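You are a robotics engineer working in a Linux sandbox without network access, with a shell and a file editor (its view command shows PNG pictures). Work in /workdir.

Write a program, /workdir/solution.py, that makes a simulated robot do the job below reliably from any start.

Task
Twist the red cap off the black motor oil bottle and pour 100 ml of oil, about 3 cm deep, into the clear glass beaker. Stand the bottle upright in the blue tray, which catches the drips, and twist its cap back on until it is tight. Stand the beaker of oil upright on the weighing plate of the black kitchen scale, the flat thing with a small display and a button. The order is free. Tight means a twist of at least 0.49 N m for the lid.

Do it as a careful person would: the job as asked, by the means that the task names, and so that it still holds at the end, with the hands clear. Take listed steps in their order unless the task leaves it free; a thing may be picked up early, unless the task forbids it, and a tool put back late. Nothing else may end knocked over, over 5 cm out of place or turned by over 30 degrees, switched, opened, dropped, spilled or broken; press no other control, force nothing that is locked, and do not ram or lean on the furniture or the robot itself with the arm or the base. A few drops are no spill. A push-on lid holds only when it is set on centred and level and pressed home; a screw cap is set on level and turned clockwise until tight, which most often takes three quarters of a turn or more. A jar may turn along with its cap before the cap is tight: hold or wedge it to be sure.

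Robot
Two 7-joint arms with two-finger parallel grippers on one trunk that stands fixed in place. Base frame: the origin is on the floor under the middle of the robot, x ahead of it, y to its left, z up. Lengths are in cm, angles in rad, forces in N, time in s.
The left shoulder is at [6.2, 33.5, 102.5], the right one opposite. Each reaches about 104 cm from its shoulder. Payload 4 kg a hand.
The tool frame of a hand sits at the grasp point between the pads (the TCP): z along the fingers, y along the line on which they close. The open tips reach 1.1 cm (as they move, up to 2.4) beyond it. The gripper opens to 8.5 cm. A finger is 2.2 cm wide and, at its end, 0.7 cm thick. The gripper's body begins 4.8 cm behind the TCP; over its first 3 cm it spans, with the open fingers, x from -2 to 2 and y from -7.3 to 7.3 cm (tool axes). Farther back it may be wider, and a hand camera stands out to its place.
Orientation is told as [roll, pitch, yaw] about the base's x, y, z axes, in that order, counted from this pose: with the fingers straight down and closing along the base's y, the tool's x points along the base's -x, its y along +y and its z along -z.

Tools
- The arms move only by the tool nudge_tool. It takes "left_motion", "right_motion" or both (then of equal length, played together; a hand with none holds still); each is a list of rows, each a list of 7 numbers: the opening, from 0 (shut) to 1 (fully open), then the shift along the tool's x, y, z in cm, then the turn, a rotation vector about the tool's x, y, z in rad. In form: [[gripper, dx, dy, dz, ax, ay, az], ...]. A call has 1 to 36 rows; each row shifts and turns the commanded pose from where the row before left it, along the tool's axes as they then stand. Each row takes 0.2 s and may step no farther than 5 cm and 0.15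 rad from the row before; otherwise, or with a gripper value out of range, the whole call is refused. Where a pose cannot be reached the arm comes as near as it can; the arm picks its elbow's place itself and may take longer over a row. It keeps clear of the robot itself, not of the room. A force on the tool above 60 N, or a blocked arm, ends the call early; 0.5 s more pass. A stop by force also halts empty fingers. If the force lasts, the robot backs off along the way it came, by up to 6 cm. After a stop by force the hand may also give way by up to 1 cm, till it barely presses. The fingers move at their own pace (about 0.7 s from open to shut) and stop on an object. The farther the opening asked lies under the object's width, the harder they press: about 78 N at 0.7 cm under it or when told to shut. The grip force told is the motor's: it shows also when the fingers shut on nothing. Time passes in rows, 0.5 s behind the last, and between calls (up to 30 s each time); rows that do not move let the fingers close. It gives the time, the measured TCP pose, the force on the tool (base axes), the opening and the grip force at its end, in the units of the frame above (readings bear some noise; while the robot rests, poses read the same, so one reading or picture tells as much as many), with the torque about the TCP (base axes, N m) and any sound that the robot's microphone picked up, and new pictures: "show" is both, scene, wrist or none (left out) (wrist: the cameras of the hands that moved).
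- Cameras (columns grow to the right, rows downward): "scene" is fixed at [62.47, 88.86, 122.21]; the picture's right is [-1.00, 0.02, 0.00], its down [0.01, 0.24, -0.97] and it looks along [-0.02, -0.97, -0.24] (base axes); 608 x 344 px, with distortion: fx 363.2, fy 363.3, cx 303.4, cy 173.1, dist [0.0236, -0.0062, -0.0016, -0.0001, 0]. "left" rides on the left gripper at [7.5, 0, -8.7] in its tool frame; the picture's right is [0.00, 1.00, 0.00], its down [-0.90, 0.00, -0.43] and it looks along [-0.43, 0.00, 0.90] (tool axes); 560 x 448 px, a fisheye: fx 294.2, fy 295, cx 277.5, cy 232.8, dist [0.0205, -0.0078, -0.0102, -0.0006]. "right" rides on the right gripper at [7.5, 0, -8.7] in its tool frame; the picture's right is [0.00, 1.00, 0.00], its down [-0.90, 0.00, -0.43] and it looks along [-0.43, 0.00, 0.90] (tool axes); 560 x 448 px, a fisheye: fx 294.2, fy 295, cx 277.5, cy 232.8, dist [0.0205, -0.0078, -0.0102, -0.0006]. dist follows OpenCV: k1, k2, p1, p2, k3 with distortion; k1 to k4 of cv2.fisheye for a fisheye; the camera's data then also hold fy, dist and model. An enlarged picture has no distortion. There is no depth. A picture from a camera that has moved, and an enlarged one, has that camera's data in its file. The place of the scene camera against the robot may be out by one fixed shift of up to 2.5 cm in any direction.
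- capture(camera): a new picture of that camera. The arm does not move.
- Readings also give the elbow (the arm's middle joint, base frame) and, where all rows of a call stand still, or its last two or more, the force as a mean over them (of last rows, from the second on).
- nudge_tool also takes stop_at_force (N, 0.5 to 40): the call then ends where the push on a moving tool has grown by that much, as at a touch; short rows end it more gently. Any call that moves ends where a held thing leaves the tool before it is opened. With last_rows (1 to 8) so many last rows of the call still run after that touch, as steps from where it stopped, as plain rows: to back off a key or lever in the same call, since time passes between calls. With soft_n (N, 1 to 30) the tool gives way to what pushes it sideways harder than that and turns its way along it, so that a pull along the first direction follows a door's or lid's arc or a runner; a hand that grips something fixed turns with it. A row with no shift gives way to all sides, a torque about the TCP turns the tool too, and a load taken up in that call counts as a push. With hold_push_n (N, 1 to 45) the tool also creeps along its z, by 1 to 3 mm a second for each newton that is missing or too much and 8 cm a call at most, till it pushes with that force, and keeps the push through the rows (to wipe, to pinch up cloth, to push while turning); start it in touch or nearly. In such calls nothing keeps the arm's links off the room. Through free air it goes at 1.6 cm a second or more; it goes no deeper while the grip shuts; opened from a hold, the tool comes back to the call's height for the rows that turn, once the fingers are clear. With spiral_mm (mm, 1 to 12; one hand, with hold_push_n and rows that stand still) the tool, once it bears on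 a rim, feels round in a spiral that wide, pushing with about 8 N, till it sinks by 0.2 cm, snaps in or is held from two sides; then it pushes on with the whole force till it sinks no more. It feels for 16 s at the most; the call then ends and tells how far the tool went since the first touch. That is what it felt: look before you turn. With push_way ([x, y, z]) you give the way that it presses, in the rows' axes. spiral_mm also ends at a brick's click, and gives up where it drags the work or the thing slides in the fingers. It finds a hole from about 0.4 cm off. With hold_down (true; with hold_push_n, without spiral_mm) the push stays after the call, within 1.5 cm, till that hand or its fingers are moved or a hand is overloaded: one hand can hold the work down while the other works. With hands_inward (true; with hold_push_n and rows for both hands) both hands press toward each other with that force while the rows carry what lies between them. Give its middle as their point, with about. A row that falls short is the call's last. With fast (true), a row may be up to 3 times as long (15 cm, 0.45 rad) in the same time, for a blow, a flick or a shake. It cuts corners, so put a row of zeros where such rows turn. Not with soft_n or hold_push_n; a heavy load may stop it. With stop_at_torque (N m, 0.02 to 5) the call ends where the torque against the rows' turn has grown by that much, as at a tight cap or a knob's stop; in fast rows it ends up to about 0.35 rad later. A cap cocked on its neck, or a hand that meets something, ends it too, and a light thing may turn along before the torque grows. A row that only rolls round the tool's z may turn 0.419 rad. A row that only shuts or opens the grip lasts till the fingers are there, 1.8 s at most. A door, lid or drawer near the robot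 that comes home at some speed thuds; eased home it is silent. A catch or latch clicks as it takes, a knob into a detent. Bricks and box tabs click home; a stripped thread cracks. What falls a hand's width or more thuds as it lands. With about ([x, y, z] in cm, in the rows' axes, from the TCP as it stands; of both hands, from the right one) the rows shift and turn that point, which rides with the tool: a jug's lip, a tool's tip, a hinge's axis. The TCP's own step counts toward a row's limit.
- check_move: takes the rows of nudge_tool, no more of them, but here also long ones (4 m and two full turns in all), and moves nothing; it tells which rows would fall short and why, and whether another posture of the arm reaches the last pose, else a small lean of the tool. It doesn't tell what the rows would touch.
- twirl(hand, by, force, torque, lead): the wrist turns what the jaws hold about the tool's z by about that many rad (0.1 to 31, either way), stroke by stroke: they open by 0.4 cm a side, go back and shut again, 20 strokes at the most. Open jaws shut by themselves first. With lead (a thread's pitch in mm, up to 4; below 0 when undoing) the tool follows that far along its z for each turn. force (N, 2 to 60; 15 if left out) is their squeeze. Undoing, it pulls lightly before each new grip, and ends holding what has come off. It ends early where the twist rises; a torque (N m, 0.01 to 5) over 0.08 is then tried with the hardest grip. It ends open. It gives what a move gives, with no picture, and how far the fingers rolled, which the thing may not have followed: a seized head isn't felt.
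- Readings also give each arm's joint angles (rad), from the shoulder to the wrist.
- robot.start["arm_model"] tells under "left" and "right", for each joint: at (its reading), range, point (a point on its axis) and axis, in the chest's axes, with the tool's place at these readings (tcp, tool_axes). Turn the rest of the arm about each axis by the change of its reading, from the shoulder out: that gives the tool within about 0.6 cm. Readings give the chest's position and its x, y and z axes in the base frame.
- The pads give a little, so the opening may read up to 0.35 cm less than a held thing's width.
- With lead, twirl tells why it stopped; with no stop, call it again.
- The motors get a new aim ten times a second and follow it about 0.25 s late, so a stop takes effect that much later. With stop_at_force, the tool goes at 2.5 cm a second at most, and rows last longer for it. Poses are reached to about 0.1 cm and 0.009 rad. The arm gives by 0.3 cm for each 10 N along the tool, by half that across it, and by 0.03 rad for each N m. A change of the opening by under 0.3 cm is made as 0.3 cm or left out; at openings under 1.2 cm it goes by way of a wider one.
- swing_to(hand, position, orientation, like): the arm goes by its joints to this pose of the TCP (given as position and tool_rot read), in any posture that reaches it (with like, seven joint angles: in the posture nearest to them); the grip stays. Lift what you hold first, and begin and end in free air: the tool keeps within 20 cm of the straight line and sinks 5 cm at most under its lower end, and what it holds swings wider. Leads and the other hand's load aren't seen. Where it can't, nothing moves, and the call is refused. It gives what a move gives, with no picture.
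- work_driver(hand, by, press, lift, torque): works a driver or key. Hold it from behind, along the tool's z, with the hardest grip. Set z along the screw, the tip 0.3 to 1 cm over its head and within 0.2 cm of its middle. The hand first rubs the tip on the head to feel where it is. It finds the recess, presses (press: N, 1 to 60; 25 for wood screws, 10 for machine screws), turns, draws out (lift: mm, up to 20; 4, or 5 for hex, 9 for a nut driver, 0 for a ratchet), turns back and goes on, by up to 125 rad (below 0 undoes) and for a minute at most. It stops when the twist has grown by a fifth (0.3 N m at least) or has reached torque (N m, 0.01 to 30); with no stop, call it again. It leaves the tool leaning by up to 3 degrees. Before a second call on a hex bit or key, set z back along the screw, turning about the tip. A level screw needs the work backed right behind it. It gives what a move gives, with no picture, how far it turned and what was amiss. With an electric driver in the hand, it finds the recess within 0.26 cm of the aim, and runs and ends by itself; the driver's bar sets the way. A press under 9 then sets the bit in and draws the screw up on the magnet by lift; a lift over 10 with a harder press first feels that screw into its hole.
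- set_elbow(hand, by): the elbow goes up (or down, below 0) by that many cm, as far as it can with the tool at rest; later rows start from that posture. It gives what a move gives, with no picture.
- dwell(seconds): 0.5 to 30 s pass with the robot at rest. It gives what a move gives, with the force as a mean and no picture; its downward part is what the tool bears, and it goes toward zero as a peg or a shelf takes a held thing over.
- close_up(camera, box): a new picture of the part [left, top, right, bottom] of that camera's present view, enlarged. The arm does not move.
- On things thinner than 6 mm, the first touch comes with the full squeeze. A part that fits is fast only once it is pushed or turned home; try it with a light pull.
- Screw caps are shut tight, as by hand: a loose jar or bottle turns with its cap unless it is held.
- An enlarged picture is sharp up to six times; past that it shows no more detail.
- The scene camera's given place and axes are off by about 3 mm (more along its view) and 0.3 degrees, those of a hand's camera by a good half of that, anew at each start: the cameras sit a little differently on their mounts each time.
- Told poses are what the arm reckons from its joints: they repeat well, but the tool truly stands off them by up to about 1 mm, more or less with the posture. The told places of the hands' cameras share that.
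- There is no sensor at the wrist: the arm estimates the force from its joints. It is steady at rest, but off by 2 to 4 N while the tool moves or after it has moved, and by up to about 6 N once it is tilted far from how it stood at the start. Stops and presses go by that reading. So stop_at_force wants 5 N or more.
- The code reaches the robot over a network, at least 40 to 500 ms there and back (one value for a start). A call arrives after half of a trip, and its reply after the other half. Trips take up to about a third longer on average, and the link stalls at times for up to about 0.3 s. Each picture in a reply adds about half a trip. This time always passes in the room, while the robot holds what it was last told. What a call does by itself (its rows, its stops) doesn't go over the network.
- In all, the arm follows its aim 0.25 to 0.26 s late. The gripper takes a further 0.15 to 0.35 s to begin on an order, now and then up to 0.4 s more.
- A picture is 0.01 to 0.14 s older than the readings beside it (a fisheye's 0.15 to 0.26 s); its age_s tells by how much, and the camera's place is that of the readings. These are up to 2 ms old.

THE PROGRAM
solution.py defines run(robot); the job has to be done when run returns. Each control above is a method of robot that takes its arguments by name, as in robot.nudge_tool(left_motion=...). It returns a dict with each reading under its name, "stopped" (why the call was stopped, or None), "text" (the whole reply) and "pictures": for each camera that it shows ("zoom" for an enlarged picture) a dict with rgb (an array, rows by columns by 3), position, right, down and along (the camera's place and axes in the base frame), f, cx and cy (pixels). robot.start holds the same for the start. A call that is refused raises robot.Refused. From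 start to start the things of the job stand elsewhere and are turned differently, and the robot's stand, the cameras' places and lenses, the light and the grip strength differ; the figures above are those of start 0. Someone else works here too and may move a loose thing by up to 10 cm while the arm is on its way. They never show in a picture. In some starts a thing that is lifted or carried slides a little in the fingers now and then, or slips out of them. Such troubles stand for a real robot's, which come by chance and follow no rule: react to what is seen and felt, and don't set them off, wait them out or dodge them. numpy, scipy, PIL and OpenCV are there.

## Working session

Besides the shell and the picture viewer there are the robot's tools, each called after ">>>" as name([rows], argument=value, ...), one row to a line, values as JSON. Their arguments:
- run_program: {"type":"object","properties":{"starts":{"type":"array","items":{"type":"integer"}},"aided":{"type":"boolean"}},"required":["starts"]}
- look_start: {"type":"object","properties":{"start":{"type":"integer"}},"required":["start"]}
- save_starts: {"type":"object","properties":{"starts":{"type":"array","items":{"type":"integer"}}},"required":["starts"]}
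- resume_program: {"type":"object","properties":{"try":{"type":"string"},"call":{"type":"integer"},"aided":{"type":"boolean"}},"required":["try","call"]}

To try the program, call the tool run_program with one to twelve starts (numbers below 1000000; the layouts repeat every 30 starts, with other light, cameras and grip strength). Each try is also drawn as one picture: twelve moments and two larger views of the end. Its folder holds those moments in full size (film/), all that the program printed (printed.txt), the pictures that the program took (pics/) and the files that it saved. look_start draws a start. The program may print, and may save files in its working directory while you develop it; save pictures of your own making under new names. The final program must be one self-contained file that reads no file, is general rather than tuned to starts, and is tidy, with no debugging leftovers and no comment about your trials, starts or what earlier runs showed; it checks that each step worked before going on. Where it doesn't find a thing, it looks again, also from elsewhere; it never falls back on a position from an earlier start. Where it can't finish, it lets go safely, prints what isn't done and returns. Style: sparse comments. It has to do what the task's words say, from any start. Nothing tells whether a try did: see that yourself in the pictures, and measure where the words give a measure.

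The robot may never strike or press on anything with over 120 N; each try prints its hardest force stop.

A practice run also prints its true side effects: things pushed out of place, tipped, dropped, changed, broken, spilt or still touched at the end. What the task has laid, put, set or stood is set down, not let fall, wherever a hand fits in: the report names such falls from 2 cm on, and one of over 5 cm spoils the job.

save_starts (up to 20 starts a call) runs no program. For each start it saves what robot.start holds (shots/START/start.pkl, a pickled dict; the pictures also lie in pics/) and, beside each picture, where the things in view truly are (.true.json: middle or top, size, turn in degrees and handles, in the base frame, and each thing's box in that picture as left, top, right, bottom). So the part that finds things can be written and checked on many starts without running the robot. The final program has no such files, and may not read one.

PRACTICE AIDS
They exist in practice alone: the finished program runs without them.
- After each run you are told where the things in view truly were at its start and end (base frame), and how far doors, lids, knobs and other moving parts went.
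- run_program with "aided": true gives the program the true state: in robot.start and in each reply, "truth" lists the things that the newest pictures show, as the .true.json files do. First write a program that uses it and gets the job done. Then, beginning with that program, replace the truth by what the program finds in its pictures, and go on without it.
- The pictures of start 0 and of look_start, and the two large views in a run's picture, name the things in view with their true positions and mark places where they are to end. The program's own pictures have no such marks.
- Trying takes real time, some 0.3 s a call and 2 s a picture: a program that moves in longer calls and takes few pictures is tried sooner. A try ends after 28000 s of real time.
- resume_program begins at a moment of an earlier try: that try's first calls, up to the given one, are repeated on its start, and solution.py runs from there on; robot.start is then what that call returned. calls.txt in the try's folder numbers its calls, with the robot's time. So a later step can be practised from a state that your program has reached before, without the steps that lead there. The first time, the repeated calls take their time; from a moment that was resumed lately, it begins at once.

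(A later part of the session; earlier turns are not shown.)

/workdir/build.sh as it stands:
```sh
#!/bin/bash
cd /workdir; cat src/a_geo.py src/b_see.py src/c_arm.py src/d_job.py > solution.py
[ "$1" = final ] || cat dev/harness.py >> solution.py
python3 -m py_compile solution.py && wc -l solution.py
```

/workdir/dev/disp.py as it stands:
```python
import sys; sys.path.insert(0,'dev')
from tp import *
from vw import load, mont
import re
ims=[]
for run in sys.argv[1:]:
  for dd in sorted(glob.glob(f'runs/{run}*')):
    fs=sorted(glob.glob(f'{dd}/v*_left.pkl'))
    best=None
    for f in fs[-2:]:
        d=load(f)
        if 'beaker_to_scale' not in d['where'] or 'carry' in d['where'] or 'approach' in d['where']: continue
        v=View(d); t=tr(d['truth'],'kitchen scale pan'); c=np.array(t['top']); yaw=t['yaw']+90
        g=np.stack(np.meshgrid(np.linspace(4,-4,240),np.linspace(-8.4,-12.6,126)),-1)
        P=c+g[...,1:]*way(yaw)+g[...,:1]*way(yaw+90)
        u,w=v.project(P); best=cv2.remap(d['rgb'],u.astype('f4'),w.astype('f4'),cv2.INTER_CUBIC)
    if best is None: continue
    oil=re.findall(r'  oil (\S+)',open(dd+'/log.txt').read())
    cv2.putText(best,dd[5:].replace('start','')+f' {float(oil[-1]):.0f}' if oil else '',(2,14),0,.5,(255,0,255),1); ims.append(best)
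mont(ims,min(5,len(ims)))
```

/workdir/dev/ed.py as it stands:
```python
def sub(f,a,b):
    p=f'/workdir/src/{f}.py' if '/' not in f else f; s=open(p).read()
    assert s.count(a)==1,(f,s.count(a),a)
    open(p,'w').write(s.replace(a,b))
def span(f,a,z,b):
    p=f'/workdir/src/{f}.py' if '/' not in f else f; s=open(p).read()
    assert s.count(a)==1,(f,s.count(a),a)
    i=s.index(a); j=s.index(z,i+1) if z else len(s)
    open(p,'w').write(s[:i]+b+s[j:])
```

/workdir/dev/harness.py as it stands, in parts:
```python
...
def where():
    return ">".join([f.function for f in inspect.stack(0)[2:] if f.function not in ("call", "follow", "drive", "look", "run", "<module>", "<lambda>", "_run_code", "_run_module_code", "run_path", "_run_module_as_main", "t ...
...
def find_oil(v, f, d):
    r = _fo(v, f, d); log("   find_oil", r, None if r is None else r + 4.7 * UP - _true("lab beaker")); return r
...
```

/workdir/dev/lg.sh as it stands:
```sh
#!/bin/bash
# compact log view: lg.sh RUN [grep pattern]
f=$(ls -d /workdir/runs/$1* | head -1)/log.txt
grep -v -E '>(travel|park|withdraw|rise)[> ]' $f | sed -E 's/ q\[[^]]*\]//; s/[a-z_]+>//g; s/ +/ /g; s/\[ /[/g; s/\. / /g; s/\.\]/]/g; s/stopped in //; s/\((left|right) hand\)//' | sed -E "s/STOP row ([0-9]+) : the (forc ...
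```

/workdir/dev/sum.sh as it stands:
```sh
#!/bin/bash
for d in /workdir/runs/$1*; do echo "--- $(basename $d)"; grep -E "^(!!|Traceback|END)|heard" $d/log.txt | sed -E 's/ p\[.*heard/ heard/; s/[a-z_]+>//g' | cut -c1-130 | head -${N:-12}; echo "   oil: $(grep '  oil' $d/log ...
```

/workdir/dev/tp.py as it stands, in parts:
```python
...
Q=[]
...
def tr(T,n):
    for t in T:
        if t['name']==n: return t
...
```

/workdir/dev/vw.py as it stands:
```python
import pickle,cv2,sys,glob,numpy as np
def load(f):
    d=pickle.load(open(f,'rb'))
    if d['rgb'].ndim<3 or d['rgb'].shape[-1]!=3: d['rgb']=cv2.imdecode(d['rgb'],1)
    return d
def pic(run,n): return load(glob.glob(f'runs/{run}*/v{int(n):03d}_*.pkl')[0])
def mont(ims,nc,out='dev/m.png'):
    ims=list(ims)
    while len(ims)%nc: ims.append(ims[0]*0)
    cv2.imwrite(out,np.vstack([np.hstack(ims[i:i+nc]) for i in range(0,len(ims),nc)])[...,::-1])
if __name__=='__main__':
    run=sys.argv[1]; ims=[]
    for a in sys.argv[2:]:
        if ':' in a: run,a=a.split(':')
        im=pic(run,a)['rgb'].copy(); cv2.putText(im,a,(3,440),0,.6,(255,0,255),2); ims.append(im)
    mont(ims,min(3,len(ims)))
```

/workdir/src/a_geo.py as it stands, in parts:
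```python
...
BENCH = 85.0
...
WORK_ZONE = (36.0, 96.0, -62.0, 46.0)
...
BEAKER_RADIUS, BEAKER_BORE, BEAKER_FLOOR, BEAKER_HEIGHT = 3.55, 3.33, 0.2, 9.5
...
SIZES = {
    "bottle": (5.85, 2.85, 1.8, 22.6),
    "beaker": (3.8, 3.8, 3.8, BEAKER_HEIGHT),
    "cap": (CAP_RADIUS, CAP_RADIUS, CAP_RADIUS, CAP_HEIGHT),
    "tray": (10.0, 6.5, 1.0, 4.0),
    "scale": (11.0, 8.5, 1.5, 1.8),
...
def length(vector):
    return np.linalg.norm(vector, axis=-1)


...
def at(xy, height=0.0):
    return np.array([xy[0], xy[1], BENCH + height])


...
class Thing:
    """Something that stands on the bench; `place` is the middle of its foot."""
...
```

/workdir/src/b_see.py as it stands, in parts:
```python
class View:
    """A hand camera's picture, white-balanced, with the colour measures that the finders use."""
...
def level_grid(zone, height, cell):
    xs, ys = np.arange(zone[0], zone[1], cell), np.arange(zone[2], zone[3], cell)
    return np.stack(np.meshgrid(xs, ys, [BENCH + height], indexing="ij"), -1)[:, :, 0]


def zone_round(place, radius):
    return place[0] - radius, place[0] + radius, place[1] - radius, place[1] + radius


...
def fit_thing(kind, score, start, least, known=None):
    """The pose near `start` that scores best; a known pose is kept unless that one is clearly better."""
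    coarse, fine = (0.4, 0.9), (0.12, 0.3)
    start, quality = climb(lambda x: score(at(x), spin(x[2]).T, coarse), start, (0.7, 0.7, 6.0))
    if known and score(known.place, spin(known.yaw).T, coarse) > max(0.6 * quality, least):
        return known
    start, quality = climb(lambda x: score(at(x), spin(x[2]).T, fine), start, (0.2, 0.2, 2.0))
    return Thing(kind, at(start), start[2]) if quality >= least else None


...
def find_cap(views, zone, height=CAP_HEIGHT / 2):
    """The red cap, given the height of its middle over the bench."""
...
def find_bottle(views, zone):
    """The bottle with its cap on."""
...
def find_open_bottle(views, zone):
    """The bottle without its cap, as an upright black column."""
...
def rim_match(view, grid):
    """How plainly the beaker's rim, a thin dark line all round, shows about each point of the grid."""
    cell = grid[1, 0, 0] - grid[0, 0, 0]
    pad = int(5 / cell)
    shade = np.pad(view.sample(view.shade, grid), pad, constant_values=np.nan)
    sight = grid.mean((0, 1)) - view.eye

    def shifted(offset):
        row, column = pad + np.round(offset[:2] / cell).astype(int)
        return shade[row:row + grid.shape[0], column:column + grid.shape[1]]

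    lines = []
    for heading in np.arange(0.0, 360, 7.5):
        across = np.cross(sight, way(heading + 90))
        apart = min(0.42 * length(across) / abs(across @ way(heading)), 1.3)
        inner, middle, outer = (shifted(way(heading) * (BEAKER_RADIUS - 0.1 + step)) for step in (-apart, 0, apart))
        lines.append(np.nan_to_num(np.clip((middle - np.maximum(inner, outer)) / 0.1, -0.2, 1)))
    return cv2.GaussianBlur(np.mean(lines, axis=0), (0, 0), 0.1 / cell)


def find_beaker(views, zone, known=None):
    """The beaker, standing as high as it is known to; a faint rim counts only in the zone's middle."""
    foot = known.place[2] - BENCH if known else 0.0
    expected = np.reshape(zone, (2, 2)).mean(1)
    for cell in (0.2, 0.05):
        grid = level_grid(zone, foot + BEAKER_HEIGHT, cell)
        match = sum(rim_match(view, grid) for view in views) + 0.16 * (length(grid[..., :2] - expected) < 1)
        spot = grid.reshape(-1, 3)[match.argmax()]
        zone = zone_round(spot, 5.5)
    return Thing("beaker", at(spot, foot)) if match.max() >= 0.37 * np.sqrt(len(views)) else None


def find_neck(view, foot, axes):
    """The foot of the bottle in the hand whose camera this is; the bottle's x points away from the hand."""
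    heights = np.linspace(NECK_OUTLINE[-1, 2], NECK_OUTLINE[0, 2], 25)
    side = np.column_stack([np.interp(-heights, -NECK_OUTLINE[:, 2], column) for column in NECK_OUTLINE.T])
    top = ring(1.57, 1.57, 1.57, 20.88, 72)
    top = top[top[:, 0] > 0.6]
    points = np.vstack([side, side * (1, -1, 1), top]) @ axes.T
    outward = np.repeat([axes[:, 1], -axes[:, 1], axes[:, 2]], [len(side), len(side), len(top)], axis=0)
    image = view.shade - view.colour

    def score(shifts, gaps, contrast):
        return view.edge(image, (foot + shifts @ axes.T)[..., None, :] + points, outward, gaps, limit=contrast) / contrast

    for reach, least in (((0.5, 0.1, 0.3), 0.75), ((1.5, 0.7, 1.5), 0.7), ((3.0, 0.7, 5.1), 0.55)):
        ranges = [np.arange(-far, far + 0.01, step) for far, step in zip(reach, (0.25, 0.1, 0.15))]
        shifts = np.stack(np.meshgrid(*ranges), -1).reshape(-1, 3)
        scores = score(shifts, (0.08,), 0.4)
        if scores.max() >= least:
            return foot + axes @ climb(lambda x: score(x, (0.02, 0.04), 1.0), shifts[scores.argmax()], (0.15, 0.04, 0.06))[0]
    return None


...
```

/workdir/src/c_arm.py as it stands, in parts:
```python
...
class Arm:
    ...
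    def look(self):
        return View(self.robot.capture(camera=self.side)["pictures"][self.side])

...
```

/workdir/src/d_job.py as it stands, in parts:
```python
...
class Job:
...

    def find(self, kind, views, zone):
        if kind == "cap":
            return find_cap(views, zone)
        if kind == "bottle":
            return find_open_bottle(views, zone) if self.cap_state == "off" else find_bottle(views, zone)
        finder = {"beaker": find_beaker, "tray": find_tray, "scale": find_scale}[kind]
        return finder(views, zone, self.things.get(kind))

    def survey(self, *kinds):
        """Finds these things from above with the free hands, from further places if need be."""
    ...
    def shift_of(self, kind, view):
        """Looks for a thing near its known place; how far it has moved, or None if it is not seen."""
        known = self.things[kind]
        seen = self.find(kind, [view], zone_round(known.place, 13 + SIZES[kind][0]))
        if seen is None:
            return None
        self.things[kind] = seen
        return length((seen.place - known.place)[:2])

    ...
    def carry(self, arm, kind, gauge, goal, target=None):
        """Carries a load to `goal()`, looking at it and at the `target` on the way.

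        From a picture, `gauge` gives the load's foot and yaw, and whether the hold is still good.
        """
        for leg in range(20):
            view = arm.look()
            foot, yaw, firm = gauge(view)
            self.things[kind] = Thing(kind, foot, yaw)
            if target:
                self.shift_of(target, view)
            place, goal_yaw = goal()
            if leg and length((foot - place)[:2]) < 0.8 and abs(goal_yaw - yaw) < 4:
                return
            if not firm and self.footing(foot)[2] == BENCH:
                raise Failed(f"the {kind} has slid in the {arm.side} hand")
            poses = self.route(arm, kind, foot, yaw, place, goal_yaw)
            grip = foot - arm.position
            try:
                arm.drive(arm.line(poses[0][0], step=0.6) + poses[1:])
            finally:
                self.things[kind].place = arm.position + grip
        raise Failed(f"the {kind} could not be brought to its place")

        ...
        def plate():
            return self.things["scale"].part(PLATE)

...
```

View /workdir/dev/m.png

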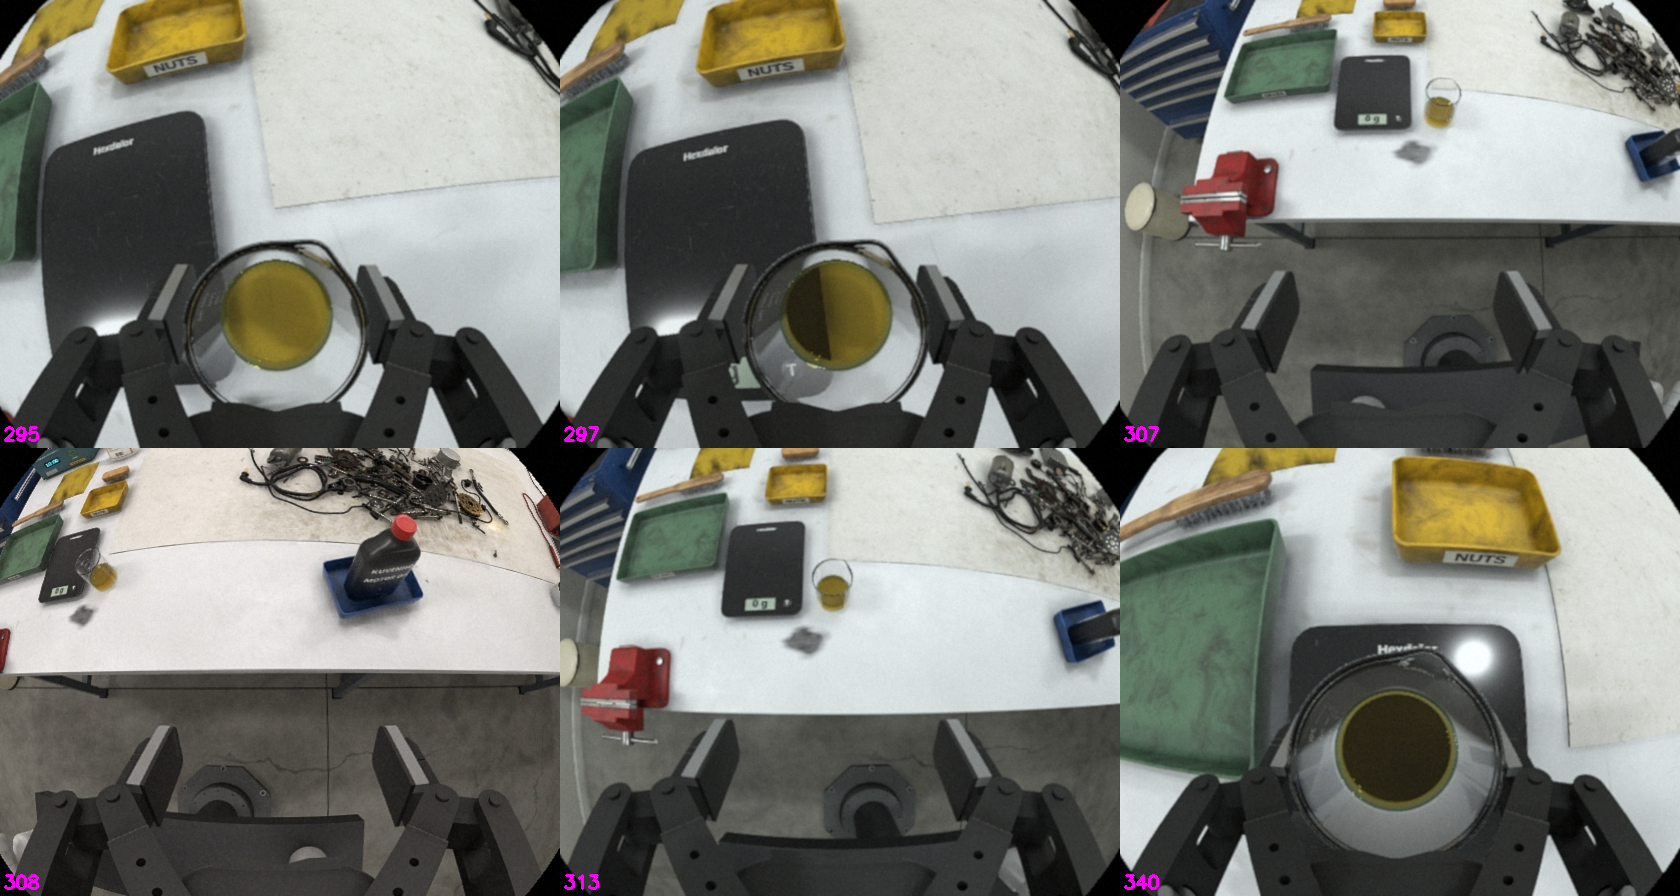

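```bash
cd /workdir && cat > dev/t4.py <<'E'
import sys; sys.path.insert(0,'dev')
from tp import *
from vw import load
rows=[]
for dd in sorted(glob.glob('runs/02[3-9]*')):
    fs=sorted(glob.glob(dd+'/v*.pkl'))
    for a,b in zip(fs,fs[1:]):
        if not(a.endswith('left.pkl') and b.endswith('right.pkl') and int(b[-13:-10])==int(a[-12:-9])+1): continue
        A=load(a)
        if not A['where'].endswith('survey'): continue
        B=load(b); t=tr(B['truth'],'lab beaker'); V=[View(A),View(B)]
        grid=level_grid(WORK_ZONE,t['centre'][2]-89.7+BEAKER_HEIGHT,0.2); d=length(grid[...,:2]-t['centre'][:2])
        M=[rim_match(v,grid) for v in V]
        M2=[cv2.dilate(m,cv2.getStructuringElement(cv2.MORPH_ELLIPSE,(5,5))) for m in M]
        S=M[0]+M[1]; S2=M2[0]+M2[1]
        f=lambda m:(m[d<1.2].max(),m[d>3].max())
        rows.append((dd[5:]+a[-13:-9],*f(M[0]),*f(M[1]),*f(S),*f(S2)))
rows.sort(key=lambda r:r[5])
print(len(rows))
for r in rows[:14]: print(r[0],np.array(r[1:]))
R=np.array([r[1:] for r in rows]); print('min',R.min(0)); print('max',R.max(0)); print('med',np.median(R,0))
E
python3 dev/t4.py
```

```text
78
024_start7v343 [0.44 0.22 0.46 0.2  0.43 0.24 0.89 0.31]
026_start19v313 [0.5  0.25 0.21 0.22 0.43 0.23 0.71 0.3 ]
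024_start4v284 [0.47 0.24 0.29 0.27 0.44 0.26 0.76 0.34]
024_start7v303 [0.5  0.24 0.44 0.3  0.46 0.23 0.94 0.29]
024_start11v306 [0.32 0.27 0.32 0.29 0.46 0.27 0.64 0.36]
024_start7v337 [0.49 0.23 0.36 0.23 0.46 0.33 0.85 0.42]
024_start11v277 [0.33 0.25 0.37 0.29 0.48 0.26 0.7  0.33]
026_start19v307 [0.61 0.21 0.06 0.26 0.48 0.22 0.67 0.3 ]
024_start7v297 [0.61 0.24 0.3  0.24 0.48 0.29 0.9  0.38]
024_start11v308 [0.33 0.24 0.33 0.27 0.49 0.26 0.66 0.35]
024_start7v349 [0.65 0.31 0.25 0.27 0.51 0.36 0.86 0.41]
025_start12v277 [ 0.68  0.26 -0.    0.26  0.53  0.24  0.66  0.32]
024_start7v335 [0.56 0.24 0.38 0.25 0.53 0.23 0.94 0.37]
025_start15v296 [0.55 0.23 0.25 0.22 0.54 0.27 0.8  0.34]
min [ 0.3   0.18 -0.    0.2   0.43  0.19  0.64  0.28]
max [0.84 0.31 0.73 0.39 1.21 0.4  1.38 0.44]
med [0.59 0.25 0.37 0.26 0.7  0.27 0.96 0.33]
```

```bash
cd /workdir && python3 - <<'E'
import sys; sys.path.insert(0,'dev')
from ed import *
span('b_see','def find_beaker(','def find_neck','''def find_beaker(views, zone, known=None):
    """The beaker, standing as high as it is known to; a faint rim counts only at its known place."""
    foot = known.place[2] - BENCH if known else 0.0
    for cell in (0.2, 0.05):
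        grid = level_grid(zone, foot + BEAKER_HEIGHT, cell)
        slack = cv2.getStructuringElement(cv2.MORPH_ELLIPSE, (round(0.8 / cell) + 1,) * 2)
        match = sum(0.8 * cv2.dilate(rim, slack) + 0.2 * rim for rim in (rim_match(view, grid) for view in views))
        if known:
            match += 0.16 / len(views) * (length((grid - known.place)[..., :2]) < 1)
        spot = grid.reshape(-1, 3)[match.argmax()]
        zone = zone_round(spot, 5.5)
    return Thing("beaker", at(spot, foot)) if match.max() >= 0.37 * np.sqrt(len(views)) else None


''')
sub('b_see','> max(0.6 * quality, least):','> max(0.55 * quality, least / 2):')
sub('d_job','''    def find(self, kind, views, zone):
        if kind == "cap":
            return find_cap(views, zone)
        if kind == "bottle":
            return find_open_bottle(views, zone) if self.cap_state == "off" else find_bottle(views, zone)
        finder = {"beaker": find_beaker, "tray": find_tray, "scale": find_scale}[kind]
        return finder(views, zone, self.things.get(kind))
''','''    def find(self, kind, views, zone, known=None):
        if kind == "bottle":
            return find_open_bottle(views, zone) if self.cap_state == "off" else find_bottle(views, zone)
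        if kind == "cap":
            return find_cap(views, zone)
        if kind == "beaker":
            return find_beaker(views, zone, self.things.get(kind))
        return (find_tray if kind == "tray" else find_scale)(views, zone, known)
''')
sub('d_job','zone_round(known.place, 13 + SIZES[kind][0]))','zone_round(known.place, 13 + SIZES[kind][0]), known)')
sub('d_job','''        view = arm.look()
        self.shift_of("scale", view)
        foot = find_oil(view, self.things["beaker"].place, depth)
        if foot is None or length((foot - plate())[:2]) > 3:
''','''        foot = find_oil(arm.look(), self.things["beaker"].place, depth)
        self.survey("scale")
        if foot is None or length((foot - plate())[:2]) > 3:
''')
E
./build.sh
cat > dev/t5.py <<'E'
import sys; sys.path.insert(0,'dev')
from tp import *
from vw import load
rows=[];single=[]
for dd in sorted(glob.glob('runs/02[3-9]*')):
    fs=sorted(glob.glob(dd+'/v*.pkl'))
    for a,b in zip(fs,fs[1:]):
        if not a.endswith('left.pkl'): continue
        if sys.argv[1]=='2':
            if not(b.endswith('right.pkl') and int(b[-13:-10])==int(a[-12:-9])+1): continue
            A=load(a)
            if not A['where'].endswith('survey'): continue
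            B=load(b); t=tr(B['truth'],'lab beaker'); V=[View(A),View(B)]
            r=find_beaker(V,WORK_ZONE)
        else:
            A=load(a); w=A['where']
            if not (w.endswith('watch_beaker') or w.endswith('beaker_to_scale>approach') or w=='pour'): continue
            t=tr(A['truth'],'lab beaker'); k=Thing('beaker',at(np.array(t['centre'])+(5,3,0)))
            r=find_beaker([View(A)],zone_round(k.place,16.8),k)
        rows.append((Q[-1],dd[5:]+a[-13:-9],A['where'][-12:],None if r is None else r.place[:2]-t['centre'][:2]))
rows.sort(key=lambda r:r[0]); print(len(rows))
for r in rows[:8]: print(f'{r[0]:.2f}',*r[1:])
E=np.array([r[3] for r in rows if r[3] is not None]); print('err sd',E.std(0),'max',abs(E).max(0),'none',sum(r[3] is None for r in rows))
E
python3 dev/t5.py 2 > /tmp/o1 & python3 dev/t5.py 1; wait; cat /tmp/o1
```

```text
1492 solution.py
82
0.26 024_start11v089 pour None
0.28 025_start18v086 watch_beaker None
0.33 025_start18v329 ale>approach None
0.34 024_start7v094 pour None
0.35 024_start10v088 pour None
0.36 024_start11v092 pour None
0.39 025_start18v092 pour [-0.5   0.35]
0.41 024_start11v083 watch_beaker [0.05 0.  ]
err sd [0.25 0.23] max [0.65 0.5 ] none 6
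78
0.61 025_start12v277 _tray>survey [0.45 0.4 ]
0.62 026_start19v307 scale>survey [-0.25  0.3 ]
0.64 026_start19v319 scale>survey [-0.05  0.35]
0.66 024_start11v306 _tray>survey [0.15 0.  ]
0.67 024_start11v308 scale>survey [0.15 0.  ]
0.69 026_start19v313 scale>survey [-0.2   0.35]
0.72 024_start11v277 _tray>survey [0.15 0.  ]
0.74 023_start2v306 scale>survey [0.2  0.05]
err sd [0.22 0.23] max [0.45 0.7 ] none 0
```

```bash
cd /workdir && python3 dev/vw.py 024_start11 89 83 025_start18:86 329 024_start7:94 024_start10:88
```

```text
(no output)
```

View /workdir/dev/m.png

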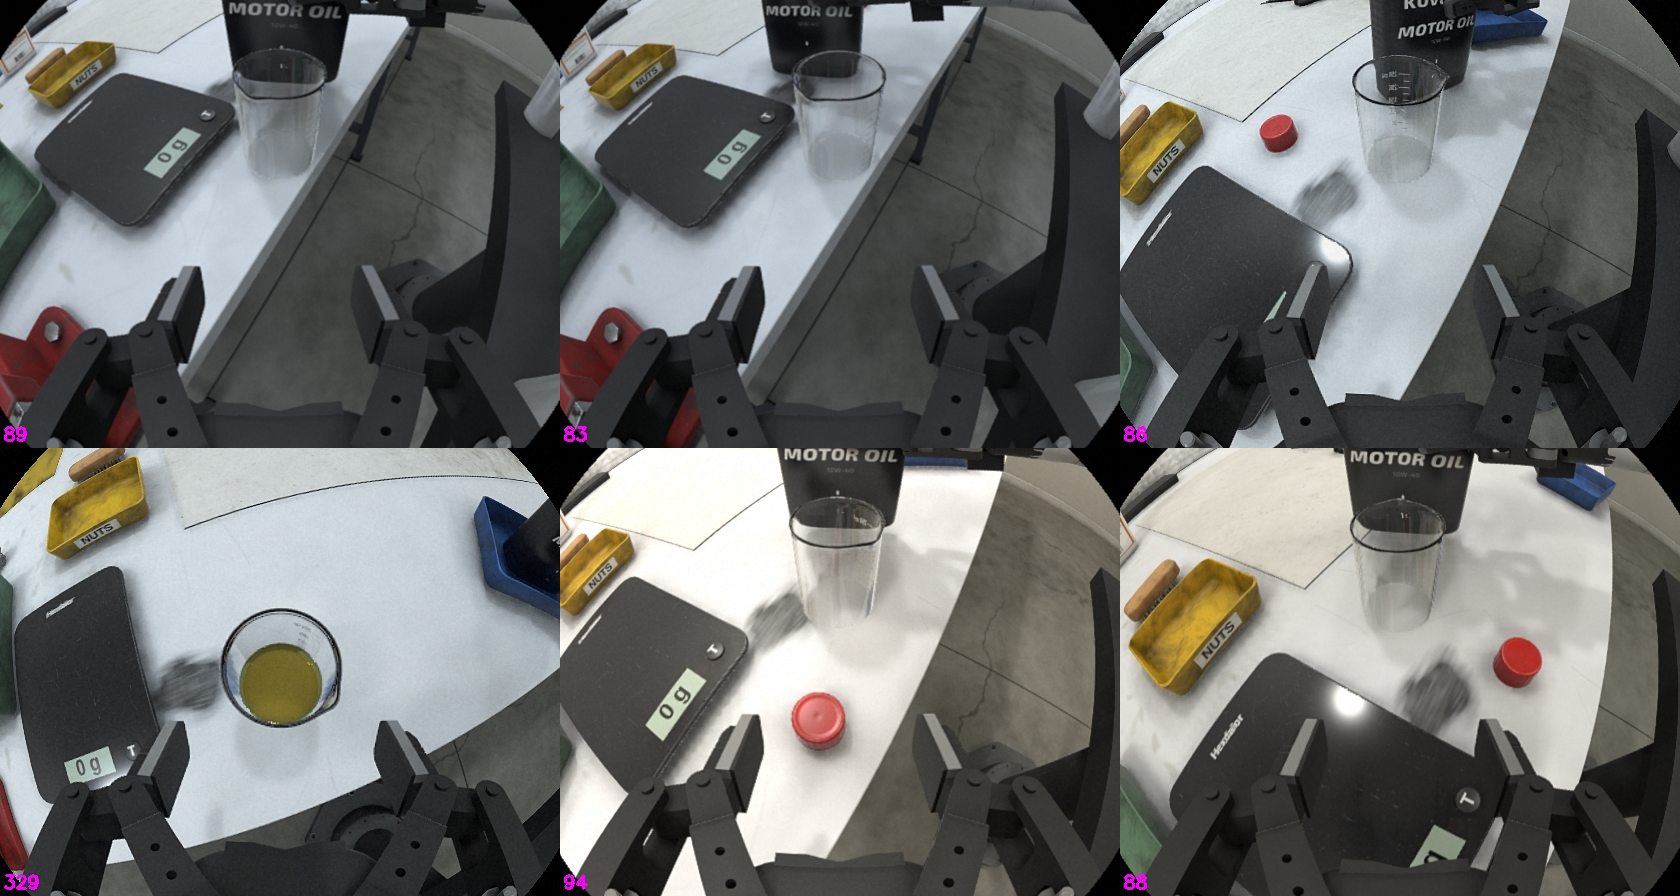

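```bash
cd /workdir && cp src/b_see.py /tmp/b_see.bak && python3 - <<'E'
import sys; sys.path.insert(0,'dev')
from ed import *
sub('b_see','''        lines.append(np.nan_to_num(np.clip((middle - np.maximum(inner, outer)) / 0.1, -0.2, 1)))
''','''        lighter = np.minimum(inner, outer)
        line = np.maximum(middle - np.maximum(inner, outer), np.where(lighter > 0.8, lighter - middle - 0.03, -1))
        lines.append(np.nan_to_num(np.clip(line / 0.1, -0.2, 1)))
''')
sub('b_see','''a thin dark line all round, shows''','''a dark line that is light before black, shows''')
E
python3 dev/t4.py | tail -3 > /tmp/o1 & python3 dev/t5.py 1; wait; cat /tmp/o1
```

```text
82
0.33 025_start18v329 ale>approach None
0.40 025_start18v086 watch_beaker [-0.7  0.7]
0.43 024_start7v086 watch_beaker [ 0.45 -0.  ]
0.44 024_start11v313 ale>approach [ 0.1  -0.25]
0.49 024_start4v325 ale>approach [-0.05  0.  ]
0.50 025_start18v098 pour [-0.45  0.45]
0.51 025_start17v086 watch_beaker [ 0.25 -0.15]
0.52 024_start8v090 pour [-0.    0.15]
err sd [0.26 0.24] max [0.7 0.7] none 1
min [ 0.3   0.18 -0.    0.23  0.43  0.25  0.64  0.31]
max [0.84 0.34 0.73 0.52 1.21 0.53 1.38 0.58]
med [0.59 0.25 0.39 0.31 0.73 0.36 1.   0.44]
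```

```bash
cd /workdir && python3 - <<'E'
import sys; sys.path.insert(0,'dev')
from ed import *
sub('b_see','''        lighter = np.minimum(inner, outer)
        line = np.maximum(middle - np.maximum(inner, outer), np.where(lighter > 0.8, lighter - middle - 0.03, -1))
''','''        line, behind = middle - np.maximum(inner, outer), np.minimum(inner, outer)
        if length(sight) < 38:
            # from near by the rim also shows, as a light line, before something black
            line = np.where(behind > 0.8, np.maximum(line, behind - middle - 0.03), line)
''')
sub('b_see','''a dark line that is light before black, shows''','''a thin dark line all round, shows''')
E
python3 dev/t4.py | tail -3 > /tmp/o1 & python3 dev/t5.py 1; wait; cat /tmp/o1; ./build.sh; python3 dev/disp.py 025
```

```text
82
0.33 025_start18v329 ale>approach None
0.40 025_start18v086 watch_beaker [-0.7  0.7]
0.43 024_start7v086 watch_beaker [ 0.45 -0.  ]
0.44 024_start11v313 ale>approach [ 0.1  -0.25]
0.49 024_start4v325 ale>approach [-0.05  0.  ]
0.50 025_start18v098 pour [-0.45  0.45]
0.51 025_start17v086 watch_beaker [ 0.25 -0.15]
0.52 024_start8v090 pour [-0.    0.15]
err sd [0.26 0.24] max [0.7 0.7] none 1
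min [ 0.3   0.18 -0.    0.2   0.43  0.19  0.64  0.28]
max [0.84 0.31 0.73 0.39 1.21 0.4  1.38 0.44]
med [0.59 0.25 0.37 0.26 0.7  0.27 0.96 0.33]
1496 solution.py
```

View /workdir/dev/m.png

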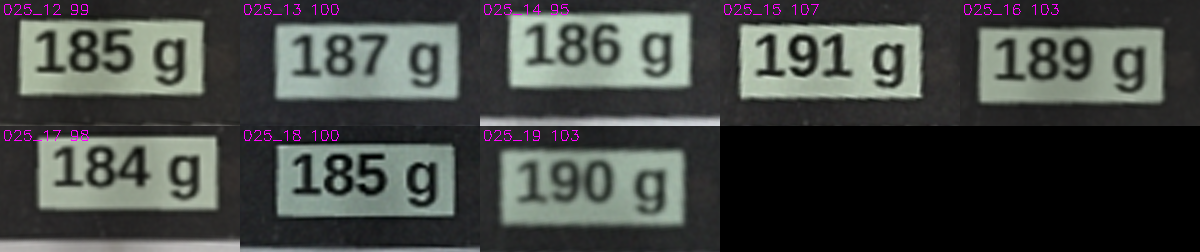

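>>> run_program(starts=[30,31,32,33,34,35,36,37,38,39], aided=true)

```text
start 30: the program ran to its end; ended at 449 s after 355 calls; force stops 0; side effects: none; picture: runs/027_start30/film.png
truly, at the start (base frame, cm): motor oil bottle middle [70.5, -3.1, 96.1], turned -178.0 degrees; lab beaker middle [60.2, 7.7, 89.7], turned 157.0 degrees; bolt tray top [69.9, -37.9, 85.4], turned -149.0 degrees; kitchen scale pan top [81.8, 30.4, 86.8], turned -90.0 degrees; lid middle [70.5, -3.1, 106.5], turned -178.0 degrees
truly, at the end (base frame, cm): motor oil bottle middle [69.3, -38.2, 96.7], turned -149.0 degrees; lab beaker middle [81.7, 30.6, 91.5], turned -179.0 degrees; bolt tray top [69.9, -37.9, 85.4], turned -148.0 degrees; kitchen scale pan top [81.8, 30.4, 86.8], turned -90.0 degrees; lid middle [69.2, -38.2, 107.1], turned -175.0 degrees
truly, parts that move: kitchen scale tare button slides from 0 (shut) to 2 (open) mm: -0 at the start, -0 to -0 on the way, -0 at the end; vice jaw slides from 0 (shut) to 80 (open) mm: 0 at the start, 0 to 0 on the way, 0 at the end; vice screw bar turns from 0 (shut) to 200 (open) degrees: 0 at the start, 0 to 0 on the way, 0 at the end

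start 31: the program ran to its end; ended at 443 s after 333 calls; force stops 0; side effects: none; picture: runs/027_start31/film.png
truly, at the start (base frame, cm): motor oil bottle middle [56.6, -5.6, 96.1], turned -144.0 degrees; lab beaker middle [57.8, 10.3, 89.7], turned 26.0 degrees; bolt tray top [63.3, -41.2, 85.2], turned 61.0 degrees; kitchen scale pan top [69.8, 29.0, 86.8], turned -90.0 degrees; lid middle [56.6, -5.6, 106.5], turned -144.0 degrees; kitchen scale tare button middle [59.4, 23.5, 86.9], slid to -0.0 (shut 0.0, open 0.2)
truly, at the end (base frame, cm): motor oil bottle middle [62.8, -41.2, 96.5], turned -117.0 degrees; lab beaker middle [69.2, 29.0, 91.5], turned 46.0 degrees; bolt tray top [63.3, -41.2, 85.2], turned 61.0 degrees; kitchen scale pan top [69.8, 29.0, 86.8], turned -90.0 degrees; lid middle [62.8, -41.2, 106.9], turned -146.0 degrees
truly, parts that move: kitchen scale tare button slides from 0 (shut) to 2 (open) mm: -0 at the start, -0 to -0 on the way, -0 at the end; vice jaw slides from 0 (shut) to 80 (open) mm: 0 at the start, 0 to 0 on the way, 0 at the end; vice screw bar turns from 0 (shut) to 200 (open) degrees: 0 at the start, 0 to 0 on the way, 0 at the end

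start 32: the program ran to its end; ended at 413 s after 363 calls; force stops 0; side effects: none; picture: runs/027_start32/film.png
truly, at the start (base frame, cm): motor oil bottle middle [51.6, -7.0, 96.1], turned 130.0 degrees; lab beaker middle [57.7, 13.3, 89.7], turned 2.0 degrees; bolt tray top [65.0, -22.8, 85.2], turned 170.0 degrees; kitchen scale pan top [62.6, 29.0, 86.8], turned -90.0 degrees; lid middle [51.6, -7.0, 106.5], turned 130.0 degrees; kitchen scale tare button middle [52.2, 23.5, 86.9], slid to -0.0 (shut 0.0, open 0.2); kitchen scale middle [60.8, 29.0, 85.9], turned -90.0 degrees
truly, at the end (base frame, cm): motor oil bottle middle [64.7, -22.6, 96.5], turned -6.0 degrees; lab beaker middle [62.2, 29.1, 91.5], turned 18.0 degrees; bolt tray top [65.0, -22.8, 85.2], turned 170.0 degrees; kitchen scale pan top [62.6, 29.0, 86.8], turned -90.0 degrees; lid middle [64.7, -22.6, 107.0], turned 18.0 degrees
truly, parts that move: kitchen scale tare button slides from 0 (shut) to 2 (open) mm: -0 at the start, -0 to -0 on the way, -0 at the end; vice jaw slides from 0 (shut) to 80 (open) mm: 0 at the start, 0 to 0 on the way, 0 at the end; vice screw bar turns from 0 (shut) to 200 (open) degrees: 0 at the start, 0 to 0 on the way, 0 at the end

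start 33: the program ran to its end; ended at 405 s after 367 calls; force stops 0; side effects: none; picture: runs/027_start33/film.png
truly, at the start (base frame, cm): motor oil bottle middle [66.2, -14.5, 96.1], turned 14.0 degrees; lab beaker middle [69.4, -1.6, 89.7], turned 108.0 degrees; bolt tray top [54.0, -37.0, 85.2], turned -44.0 degrees; kitchen scale pan top [72.1, 24.0, 86.8], turned -90.0 degrees; lid middle [66.2, -14.5, 106.5], turned 14.0 degrees; blue bolt tray middle [54.0, -37.0, 87.0], turned -44.0 degrees; kitchen scale tare button middle [61.7, 18.5, 86.9], slid to -0.0 (shut 0.0, open 0.2)
truly, at the end (base frame, cm): motor oil bottle middle [53.6, -37.4, 96.5], turned 137.0 degrees; lab beaker middle [72.0, 24.3, 91.5], turned 127.0 degrees; bolt tray top [54.0, -37.0, 85.2], turned -44.0 degrees; kitchen scale pan top [72.1, 24.0, 86.8], turned -90.0 degrees; lid middle [53.6, -37.4, 106.9], turned 109.0 degrees
truly, parts that move: kitchen scale tare button slides from 0 (shut) to 2 (open) mm: -0 at the start, -0 to -0 on the way, -0 at the end; vice jaw slides from 0 (shut) to 80 (open) mm: 0 at the start, 0 to 0 on the way, 0 at the end; vice screw bar turns from 0 (shut) to 200 (open) degrees: 0 at the start, 0 to 0 on the way, 0 at the end

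start 34: the program ran to its end; ended at 514 s after 324 calls; force stops 0; side effects: none; picture: runs/027_start34/film.png
truly, at the start (base frame, cm): motor oil bottle middle [54.4, -14.0, 96.1], turned 92.0 degrees; lab beaker middle [70.0, 6.5, 89.7], turned 120.0 degrees; bolt tray top [54.1, -31.7, 85.2], turned 12.0 degrees; kitchen scale pan top [76.8, 26.9, 86.8], turned -90.0 degrees; lid middle [54.4, -14.0, 106.5], turned 92.0 degrees; blue bolt tray middle [54.1, -31.7, 87.0], turned 12.0 degrees
truly, at the end (base frame, cm): motor oil bottle middle [53.7, -31.7, 96.5], turned 13.0 degrees; lab beaker middle [76.8, 27.0, 91.5], turned 138.0 degrees; bolt tray top [54.1, -31.7, 85.2], turned 12.0 degrees; kitchen scale pan top [76.8, 26.9, 86.8], turned -90.0 degrees; lid middle [53.7, -31.7, 106.9], turned -10.0 degrees
truly, parts that move: kitchen scale tare button slides from 0 (shut) to 2 (open) mm: -0 at the start, -0 to -0 on the way, -0 at the end; vice jaw slides from 0 (shut) to 80 (open) mm: 0 at the start, 0 to 0 on the way, 0 at the end; vice screw bar turns from 0 (shut) to 200 (open) degrees: 0 at the start, 0 to 0 on the way, 0 at the end

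start 35: the program ran to its end; ended at 406 s after 341 calls; force stops 0; side effects: none; picture: runs/027_start35/film.png
truly, at the start (base frame, cm): motor oil bottle middle [51.6, -12.4, 96.1], turned -129.0 degrees; lab beaker middle [52.9, 4.2, 89.7], turned 9.0 degrees; bolt tray top [59.0, -37.4, 85.2], turned -165.0 degrees; kitchen scale pan top [60.4, 24.0, 86.8], turned -90.0 degrees; lid middle [51.6, -12.4, 106.5], turned -129.0 degrees; kitchen scale tare button middle [50.0, 18.5, 86.9], slid to -0.0 (shut 0.0, open 0.2); kitchen scale middle [58.6, 24.0, 85.9], turned -90.0 degrees
truly, at the end (base frame, cm): motor oil bottle middle [58.5, -37.1, 96.5], turned -163.0 degrees; lab beaker middle [59.8, 24.2, 91.5], turned 34.0 degrees; bolt tray top [59.0, -37.4, 85.2], turned -165.0 degrees; kitchen scale pan top [60.4, 24.0, 86.8], turned -90.0 degrees; lid middle [58.5, -37.1, 106.9], turned 166.0 degrees
truly, parts that move: kitchen scale tare button slides from 0 (shut) to 2 (open) mm: -0 at the start, -0 to -0 on the way, -0 at the end; vice jaw slides from 0 (shut) to 80 (open) mm: 0 at the start, 0 to 0 on the way, 0 at the end; vice screw bar turns from 0 (shut) to 200 (open) degrees: 0 at the start, 0 to 0 on the way, 0 at the end

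start 36: the program ran to its end; ended at 430 s after 332 calls; force stops 0; side effects: none; picture: runs/027_start36/film.png
truly, at the start (base frame, cm): motor oil bottle middle [74.9, -5.6, 96.1], turned 49.0 degrees; lab beaker middle [71.0, 16.3, 89.7], turned 121.0 degrees; bolt tray top [63.2, -29.3, 85.2], turned 68.0 degrees; kitchen scale pan top [67.1, 34.0, 86.8], turned -90.0 degrees; kitchen scale tare button middle [56.7, 28.5, 86.9], slid to -0.0 (shut 0.0, open 0.2); lid middle [74.9, -5.6, 106.5], turned 49.0 degrees
truly, at the end (base frame, cm): motor oil bottle middle [63.2, -29.4, 96.5], turned 69.0 degrees; lab beaker middle [67.0, 34.3, 91.5], turned 136.0 degrees; bolt tray top [63.2, -29.3, 85.2], turned 68.0 degrees; kitchen scale pan top [67.1, 34.0, 86.8], turned -90.0 degrees; lid middle [63.2, -29.4, 106.9], turned 53.0 degrees
truly, parts that move: kitchen scale tare button slides from 0 (shut) to 2 (open) mm: -0 at the start, -0 to -0 on the way, -0 at the end; vice jaw slides from 0 (shut) to 80 (open) mm: 0 at the start, 0 to 0 on the way, 0 at the end; vice screw bar turns from 0 (shut) to 200 (open) degrees: 0 at the start, 0 to 0 on the way, 0 at the end

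start 37: the program ran to its end; ended at 536 s after 352 calls; force stops 0; side effects: none; picture: runs/027_start37/film.png
truly, at the start (base frame, cm): motor oil bottle middle [68.9, -2.4, 96.1], turned -85.0 degrees; lab beaker middle [60.2, 12.6, 89.7], turned -16.0 degrees; bolt tray top [67.0, -32.7, 85.2], turned 49.0 degrees; kitchen scale pan top [76.5, 29.0, 86.8], turned -90.0 degrees; lid middle [68.9, -2.4, 106.5], turned -85.0 degrees
truly, at the end (base frame, cm): motor oil bottle middle [66.5, -32.9, 96.5], turned -130.0 degrees; lab beaker middle [76.1, 29.2, 91.5], turned 7.0 degrees; bolt tray top [67.0, -32.7, 85.2], turned 49.0 degrees; kitchen scale pan top [76.5, 29.0, 86.8], turned -90.0 degrees; lid middle [66.5, -32.9, 106.9], turned -156.0 degrees
truly, parts that move: kitchen scale tare button slides from 0 (shut) to 2 (open) mm: -0 at the start, -0 to -0 on the way, -0 at the end; vice jaw slides from 0 (shut) to 80 (open) mm: 0 at the start, 0 to 0 on the way, 0 at the end; vice screw bar turns from 0 (shut) to 200 (open) degrees: 0 at the start, 0 to 0 on the way, 0 at the end

start 38: the program ran to its end; ended at 525 s after 403 calls; force stops 0; side effects: none; picture: runs/027_start38/film.png
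truly, at the start (base frame, cm): motor oil bottle middle [55.1, -11.5, 96.1], turned -77.0 degrees; lab beaker middle [58.4, 18.5, 89.7], turned -92.0 degrees; bolt tray top [63.7, -32.2, 85.2], turned 87.0 degrees; kitchen scale pan top [72.0, 34.0, 86.8], turned -90.0 degrees; lid middle [55.1, -11.5, 106.5], turned -77.0 degrees; kitchen scale tare button middle [61.6, 28.5, 86.9], slid to -0.0 (shut 0.0, open 0.2)
truly, at the end (base frame, cm): motor oil bottle middle [63.5, -33.0, 96.5], turned 87.0 degrees; lab beaker middle [71.8, 34.1, 91.5], turned -75.0 degrees; bolt tray top [63.7, -32.2, 85.2], turned 87.0 degrees; kitchen scale pan top [72.0, 34.0, 86.8], turned -90.0 degrees; lid middle [63.5, -33.0, 107.0], turned 98.0 degrees
truly, parts that move: kitchen scale tare button slides from 0 (shut) to 2 (open) mm: -0 at the start, -0 to -0 on the way, -0 at the end; vice jaw slides from 0 (shut) to 80 (open) mm: 0 at the start, 0 to 0 on the way, 0 at the end; vice screw bar turns from 0 (shut) to 200 (open) degrees: 0 at the start, 0 to 0 on the way, 0 at the end

start 39: the program ran to its end; ended at 455 s after 351 calls; force stops 0; side effects: none; picture: runs/027_start39/film.png
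truly, at the start (base frame, cm): motor oil bottle middle [56.9, -2.5, 96.1], turned 92.0 degrees; lab beaker middle [65.5, 11.6, 89.7], turned -46.0 degrees; bolt tray top [60.1, -40.7, 85.2], turned 135.0 degrees; kitchen scale pan top [73.1, 29.0, 86.8], turned -90.0 degrees; lid middle [56.9, -2.5, 106.5], turned 92.0 degrees; kitchen scale tare button middle [62.7, 23.5, 86.9], slid to -0.0 (shut 0.0, open 0.2)
truly, at the end (base frame, cm): motor oil bottle middle [60.4, -40.3, 96.5], turned 138.0 degrees; lab beaker middle [72.6, 29.3, 91.5], turned -26.0 degrees; bolt tray top [60.1, -40.7, 85.2], turned 135.0 degrees; kitchen scale pan top [73.1, 29.0, 86.8], turned -90.0 degrees; lid middle [60.4, -40.3, 106.9], turned 106.0 degrees
truly, parts that move: kitchen scale tare button slides from 0 (shut) to 2 (open) mm: -0 at the start, -0 to -0 on the way, -0 at the end; vice jaw slides from 0 (shut) to 80 (open) mm: 0 at the start, 0 to 0 on the way, 0 at the end; vice screw bar turns from 0 (shut) to 200 (open) degrees: 0 at the start, 0 to 0 on the way, 0 at the end
```

```bash
cd /workdir; dev/sum.sh 027
```

```text
--- 027_start30
!! FAILED the bottle has slid in the right hand
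END
   oil: 1 38 51 54 56 64 74 82 84 86 87 90 91 95 97 102 102 
--- 027_start31
END
   oil: 18 33 38 41 47 60 72 79 83 86 87 91 93 98 103 100 
--- 027_start32
END
   oil: 29 45 47 47 49 57 68 72 73 73 78 88 94 95 91 91 95 98 98 100 102 106 105 
--- 027_start33
END
   oil: 22 41 45 40 45 48 51 57 65 74 78 79 79 82 84 87 93 95 96 98 98 102 100 
--- 027_start34
END
   oil: 24 33 39 53 68 77 82 87 92 96 102 105 
--- 027_start35
END
   oil: 31 46 47 48 55 65 72 79 80 82 84 88 92 94 97 100 102 105 105 
--- 027_start36
END
   oil: 38 52 55 56 61 72 79 83 85 87 89 92 96 100 102 104 100 
--- 027_start37
!! FAILED the bottle has slid in the right hand
!! FAILED the bottle has slid in the right hand
END
   oil: 28 42 49 59 70 81 89 95 97 100 102 105 103 
--- 027_start38
!! FAILED the bottle has slid in the right hand
!! FAILED the bottle has slid in the right hand
!! FAILED the bottle has slid in the right hand
!! FAILED the bottle has slid in the right hand
END
   oil: 37 53 54 55 59 70 79 83 84 85 86 91 95 99 101 102 105 103 
--- 027_start39
!! FAILED the bottle has slid in the right hand
END
   oil: 38 53 54 56 62 72 82 87 82 88 90 90 91 96 98 101 104 101 
```

```bash
cd /workdir && grep -h "screw_on [0-9]" runs/02[457]*/log.txt | awk '{printf "%.0f ", $2}'; echo; for r in 30 37 38 39; do echo "--- $r"; W=135 dev/lg.sh 027_start$r | grep -B4 "!! FAILED" | grep -v "^--" | grep -v "find "; done
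```

```text
276 285 269 275 273 272 273 271 265 274 274 271 269 269 269 274 267 269 269 271 274 272 262 270 
--- 30
 bottle_in_hand hold [-3.26 -0.07 12.09] slide 1.0 err [0.39 -0.03 0.22] tilt 0.0
#214 t=243.6 R carry n11 p[58.1 -7.22 98.2 ] w5.69 F[-0 3 -5] T[-0.45 0.06 -0.32]
#215 look right carry bottle tool[-0.49 0.01 3.16] tilt 2 yaw -129.0
 bottle_in_hand hold [-3.33 0.06 12.23] slide 1.1 err [0.4 -0.04 0.22] tilt 0.0
!! FAILED the bottle has slid in the right hand
--- 37
 bottle_in_hand hold [-2.75 -0.1 11.96] slide 0.5 err [0.1 -0.13 0.14] tilt 0.0
#200 t=278.9 R carry n11 p[59.14 -2.83 97.93] w5.72 F[2 -0 -10] T[0.12 0.32 0.36]
#201 look right carry bottle tool[-0.59 -0.25 3.02] tilt 2 yaw -131.0
 bottle_in_hand hold [-3.26 -0.21 12.3 ] slide 1.0 err [0.5 -0.04 0.2 ] tilt 0.0
!! FAILED the bottle has slid in the right hand
#292 t=437.2 R carry n12 p[61.12 -12.9 108.54] w3.96 F[2 3 3] T[0.19 0.51 0.08]
#293 look right carry cap tool[-0.35 -0.2 2.01] tilt 4 yaw -150.0
 cap_in_hand [62.32 -12.13 106.8 ] err [0.52 0.17 0.1 ]
!! FAILED the bottle has slid in the right hand
--- 38
#287 t=359.4 R open n1 p[60.49 6.14 107.34] w3.88 F[-3 1 -1] T[-0.08 -0.53 -0.03]
#288 look right carry cap tool[0 0.05 0.91] tilt 0 yaw 18.0
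 cap_in_hand [61.69 5.92 107.04] err [0.69 -0.08 0.44]
!! FAILED the bottle has slid in the right hand
#303 t=384.3 R open n1 p[60.49 6.13 107.34] w3.88 F[-1 -1 -0] T[0.16 -0.06 0.02]
#304 look right carry cap tool[0.01 0.04 0.91] tilt 0 yaw 18.0
 cap_in_hand [61.7 5.95 107.03] err [0.7 -0.05 0.43]
!! FAILED the bottle has slid in the right hand
#319 t=408.9 R open n1 p[60.53 6.05 107.33] w3.88 F[0 -1 -2] T[-0.03 -0.15 -0.07]
#320 look right carry cap tool[-0.04 -0.02 0.87] tilt 0 yaw 18.0
 cap_in_hand [61.72 5.88 107.05] err [0.72 -0.12 0.45]
!! FAILED the bottle has slid in the right hand
#336 t=435.7 R open n1 p[60.54 6.13 107.36] w3.88 F[-2 -1 -1] T[-0.01 -0.32 -0.03]
#337 look right carry cap tool[-0.05 0.06 0.89] tilt 0 yaw 18.0
 cap_in_hand [61.7 5.91 107.03] err [0.7 -0.09 0.43]
!! FAILED the bottle has slid in the right hand
--- 39
 pour_heading 25.0
 station (array([59.75, 0 , 85 ]), np.float64(60.0))
#211 look right carry bottle tool[-0.82 -0.17 2.97] tilt 3 yaw 25.0
 bottle_in_hand hold [-2.96 -0.19 12.79] slide 1.0 err [0.3 0.03 -0.08] tilt 0.0
!! FAILED the bottle has slid in the right hand
```

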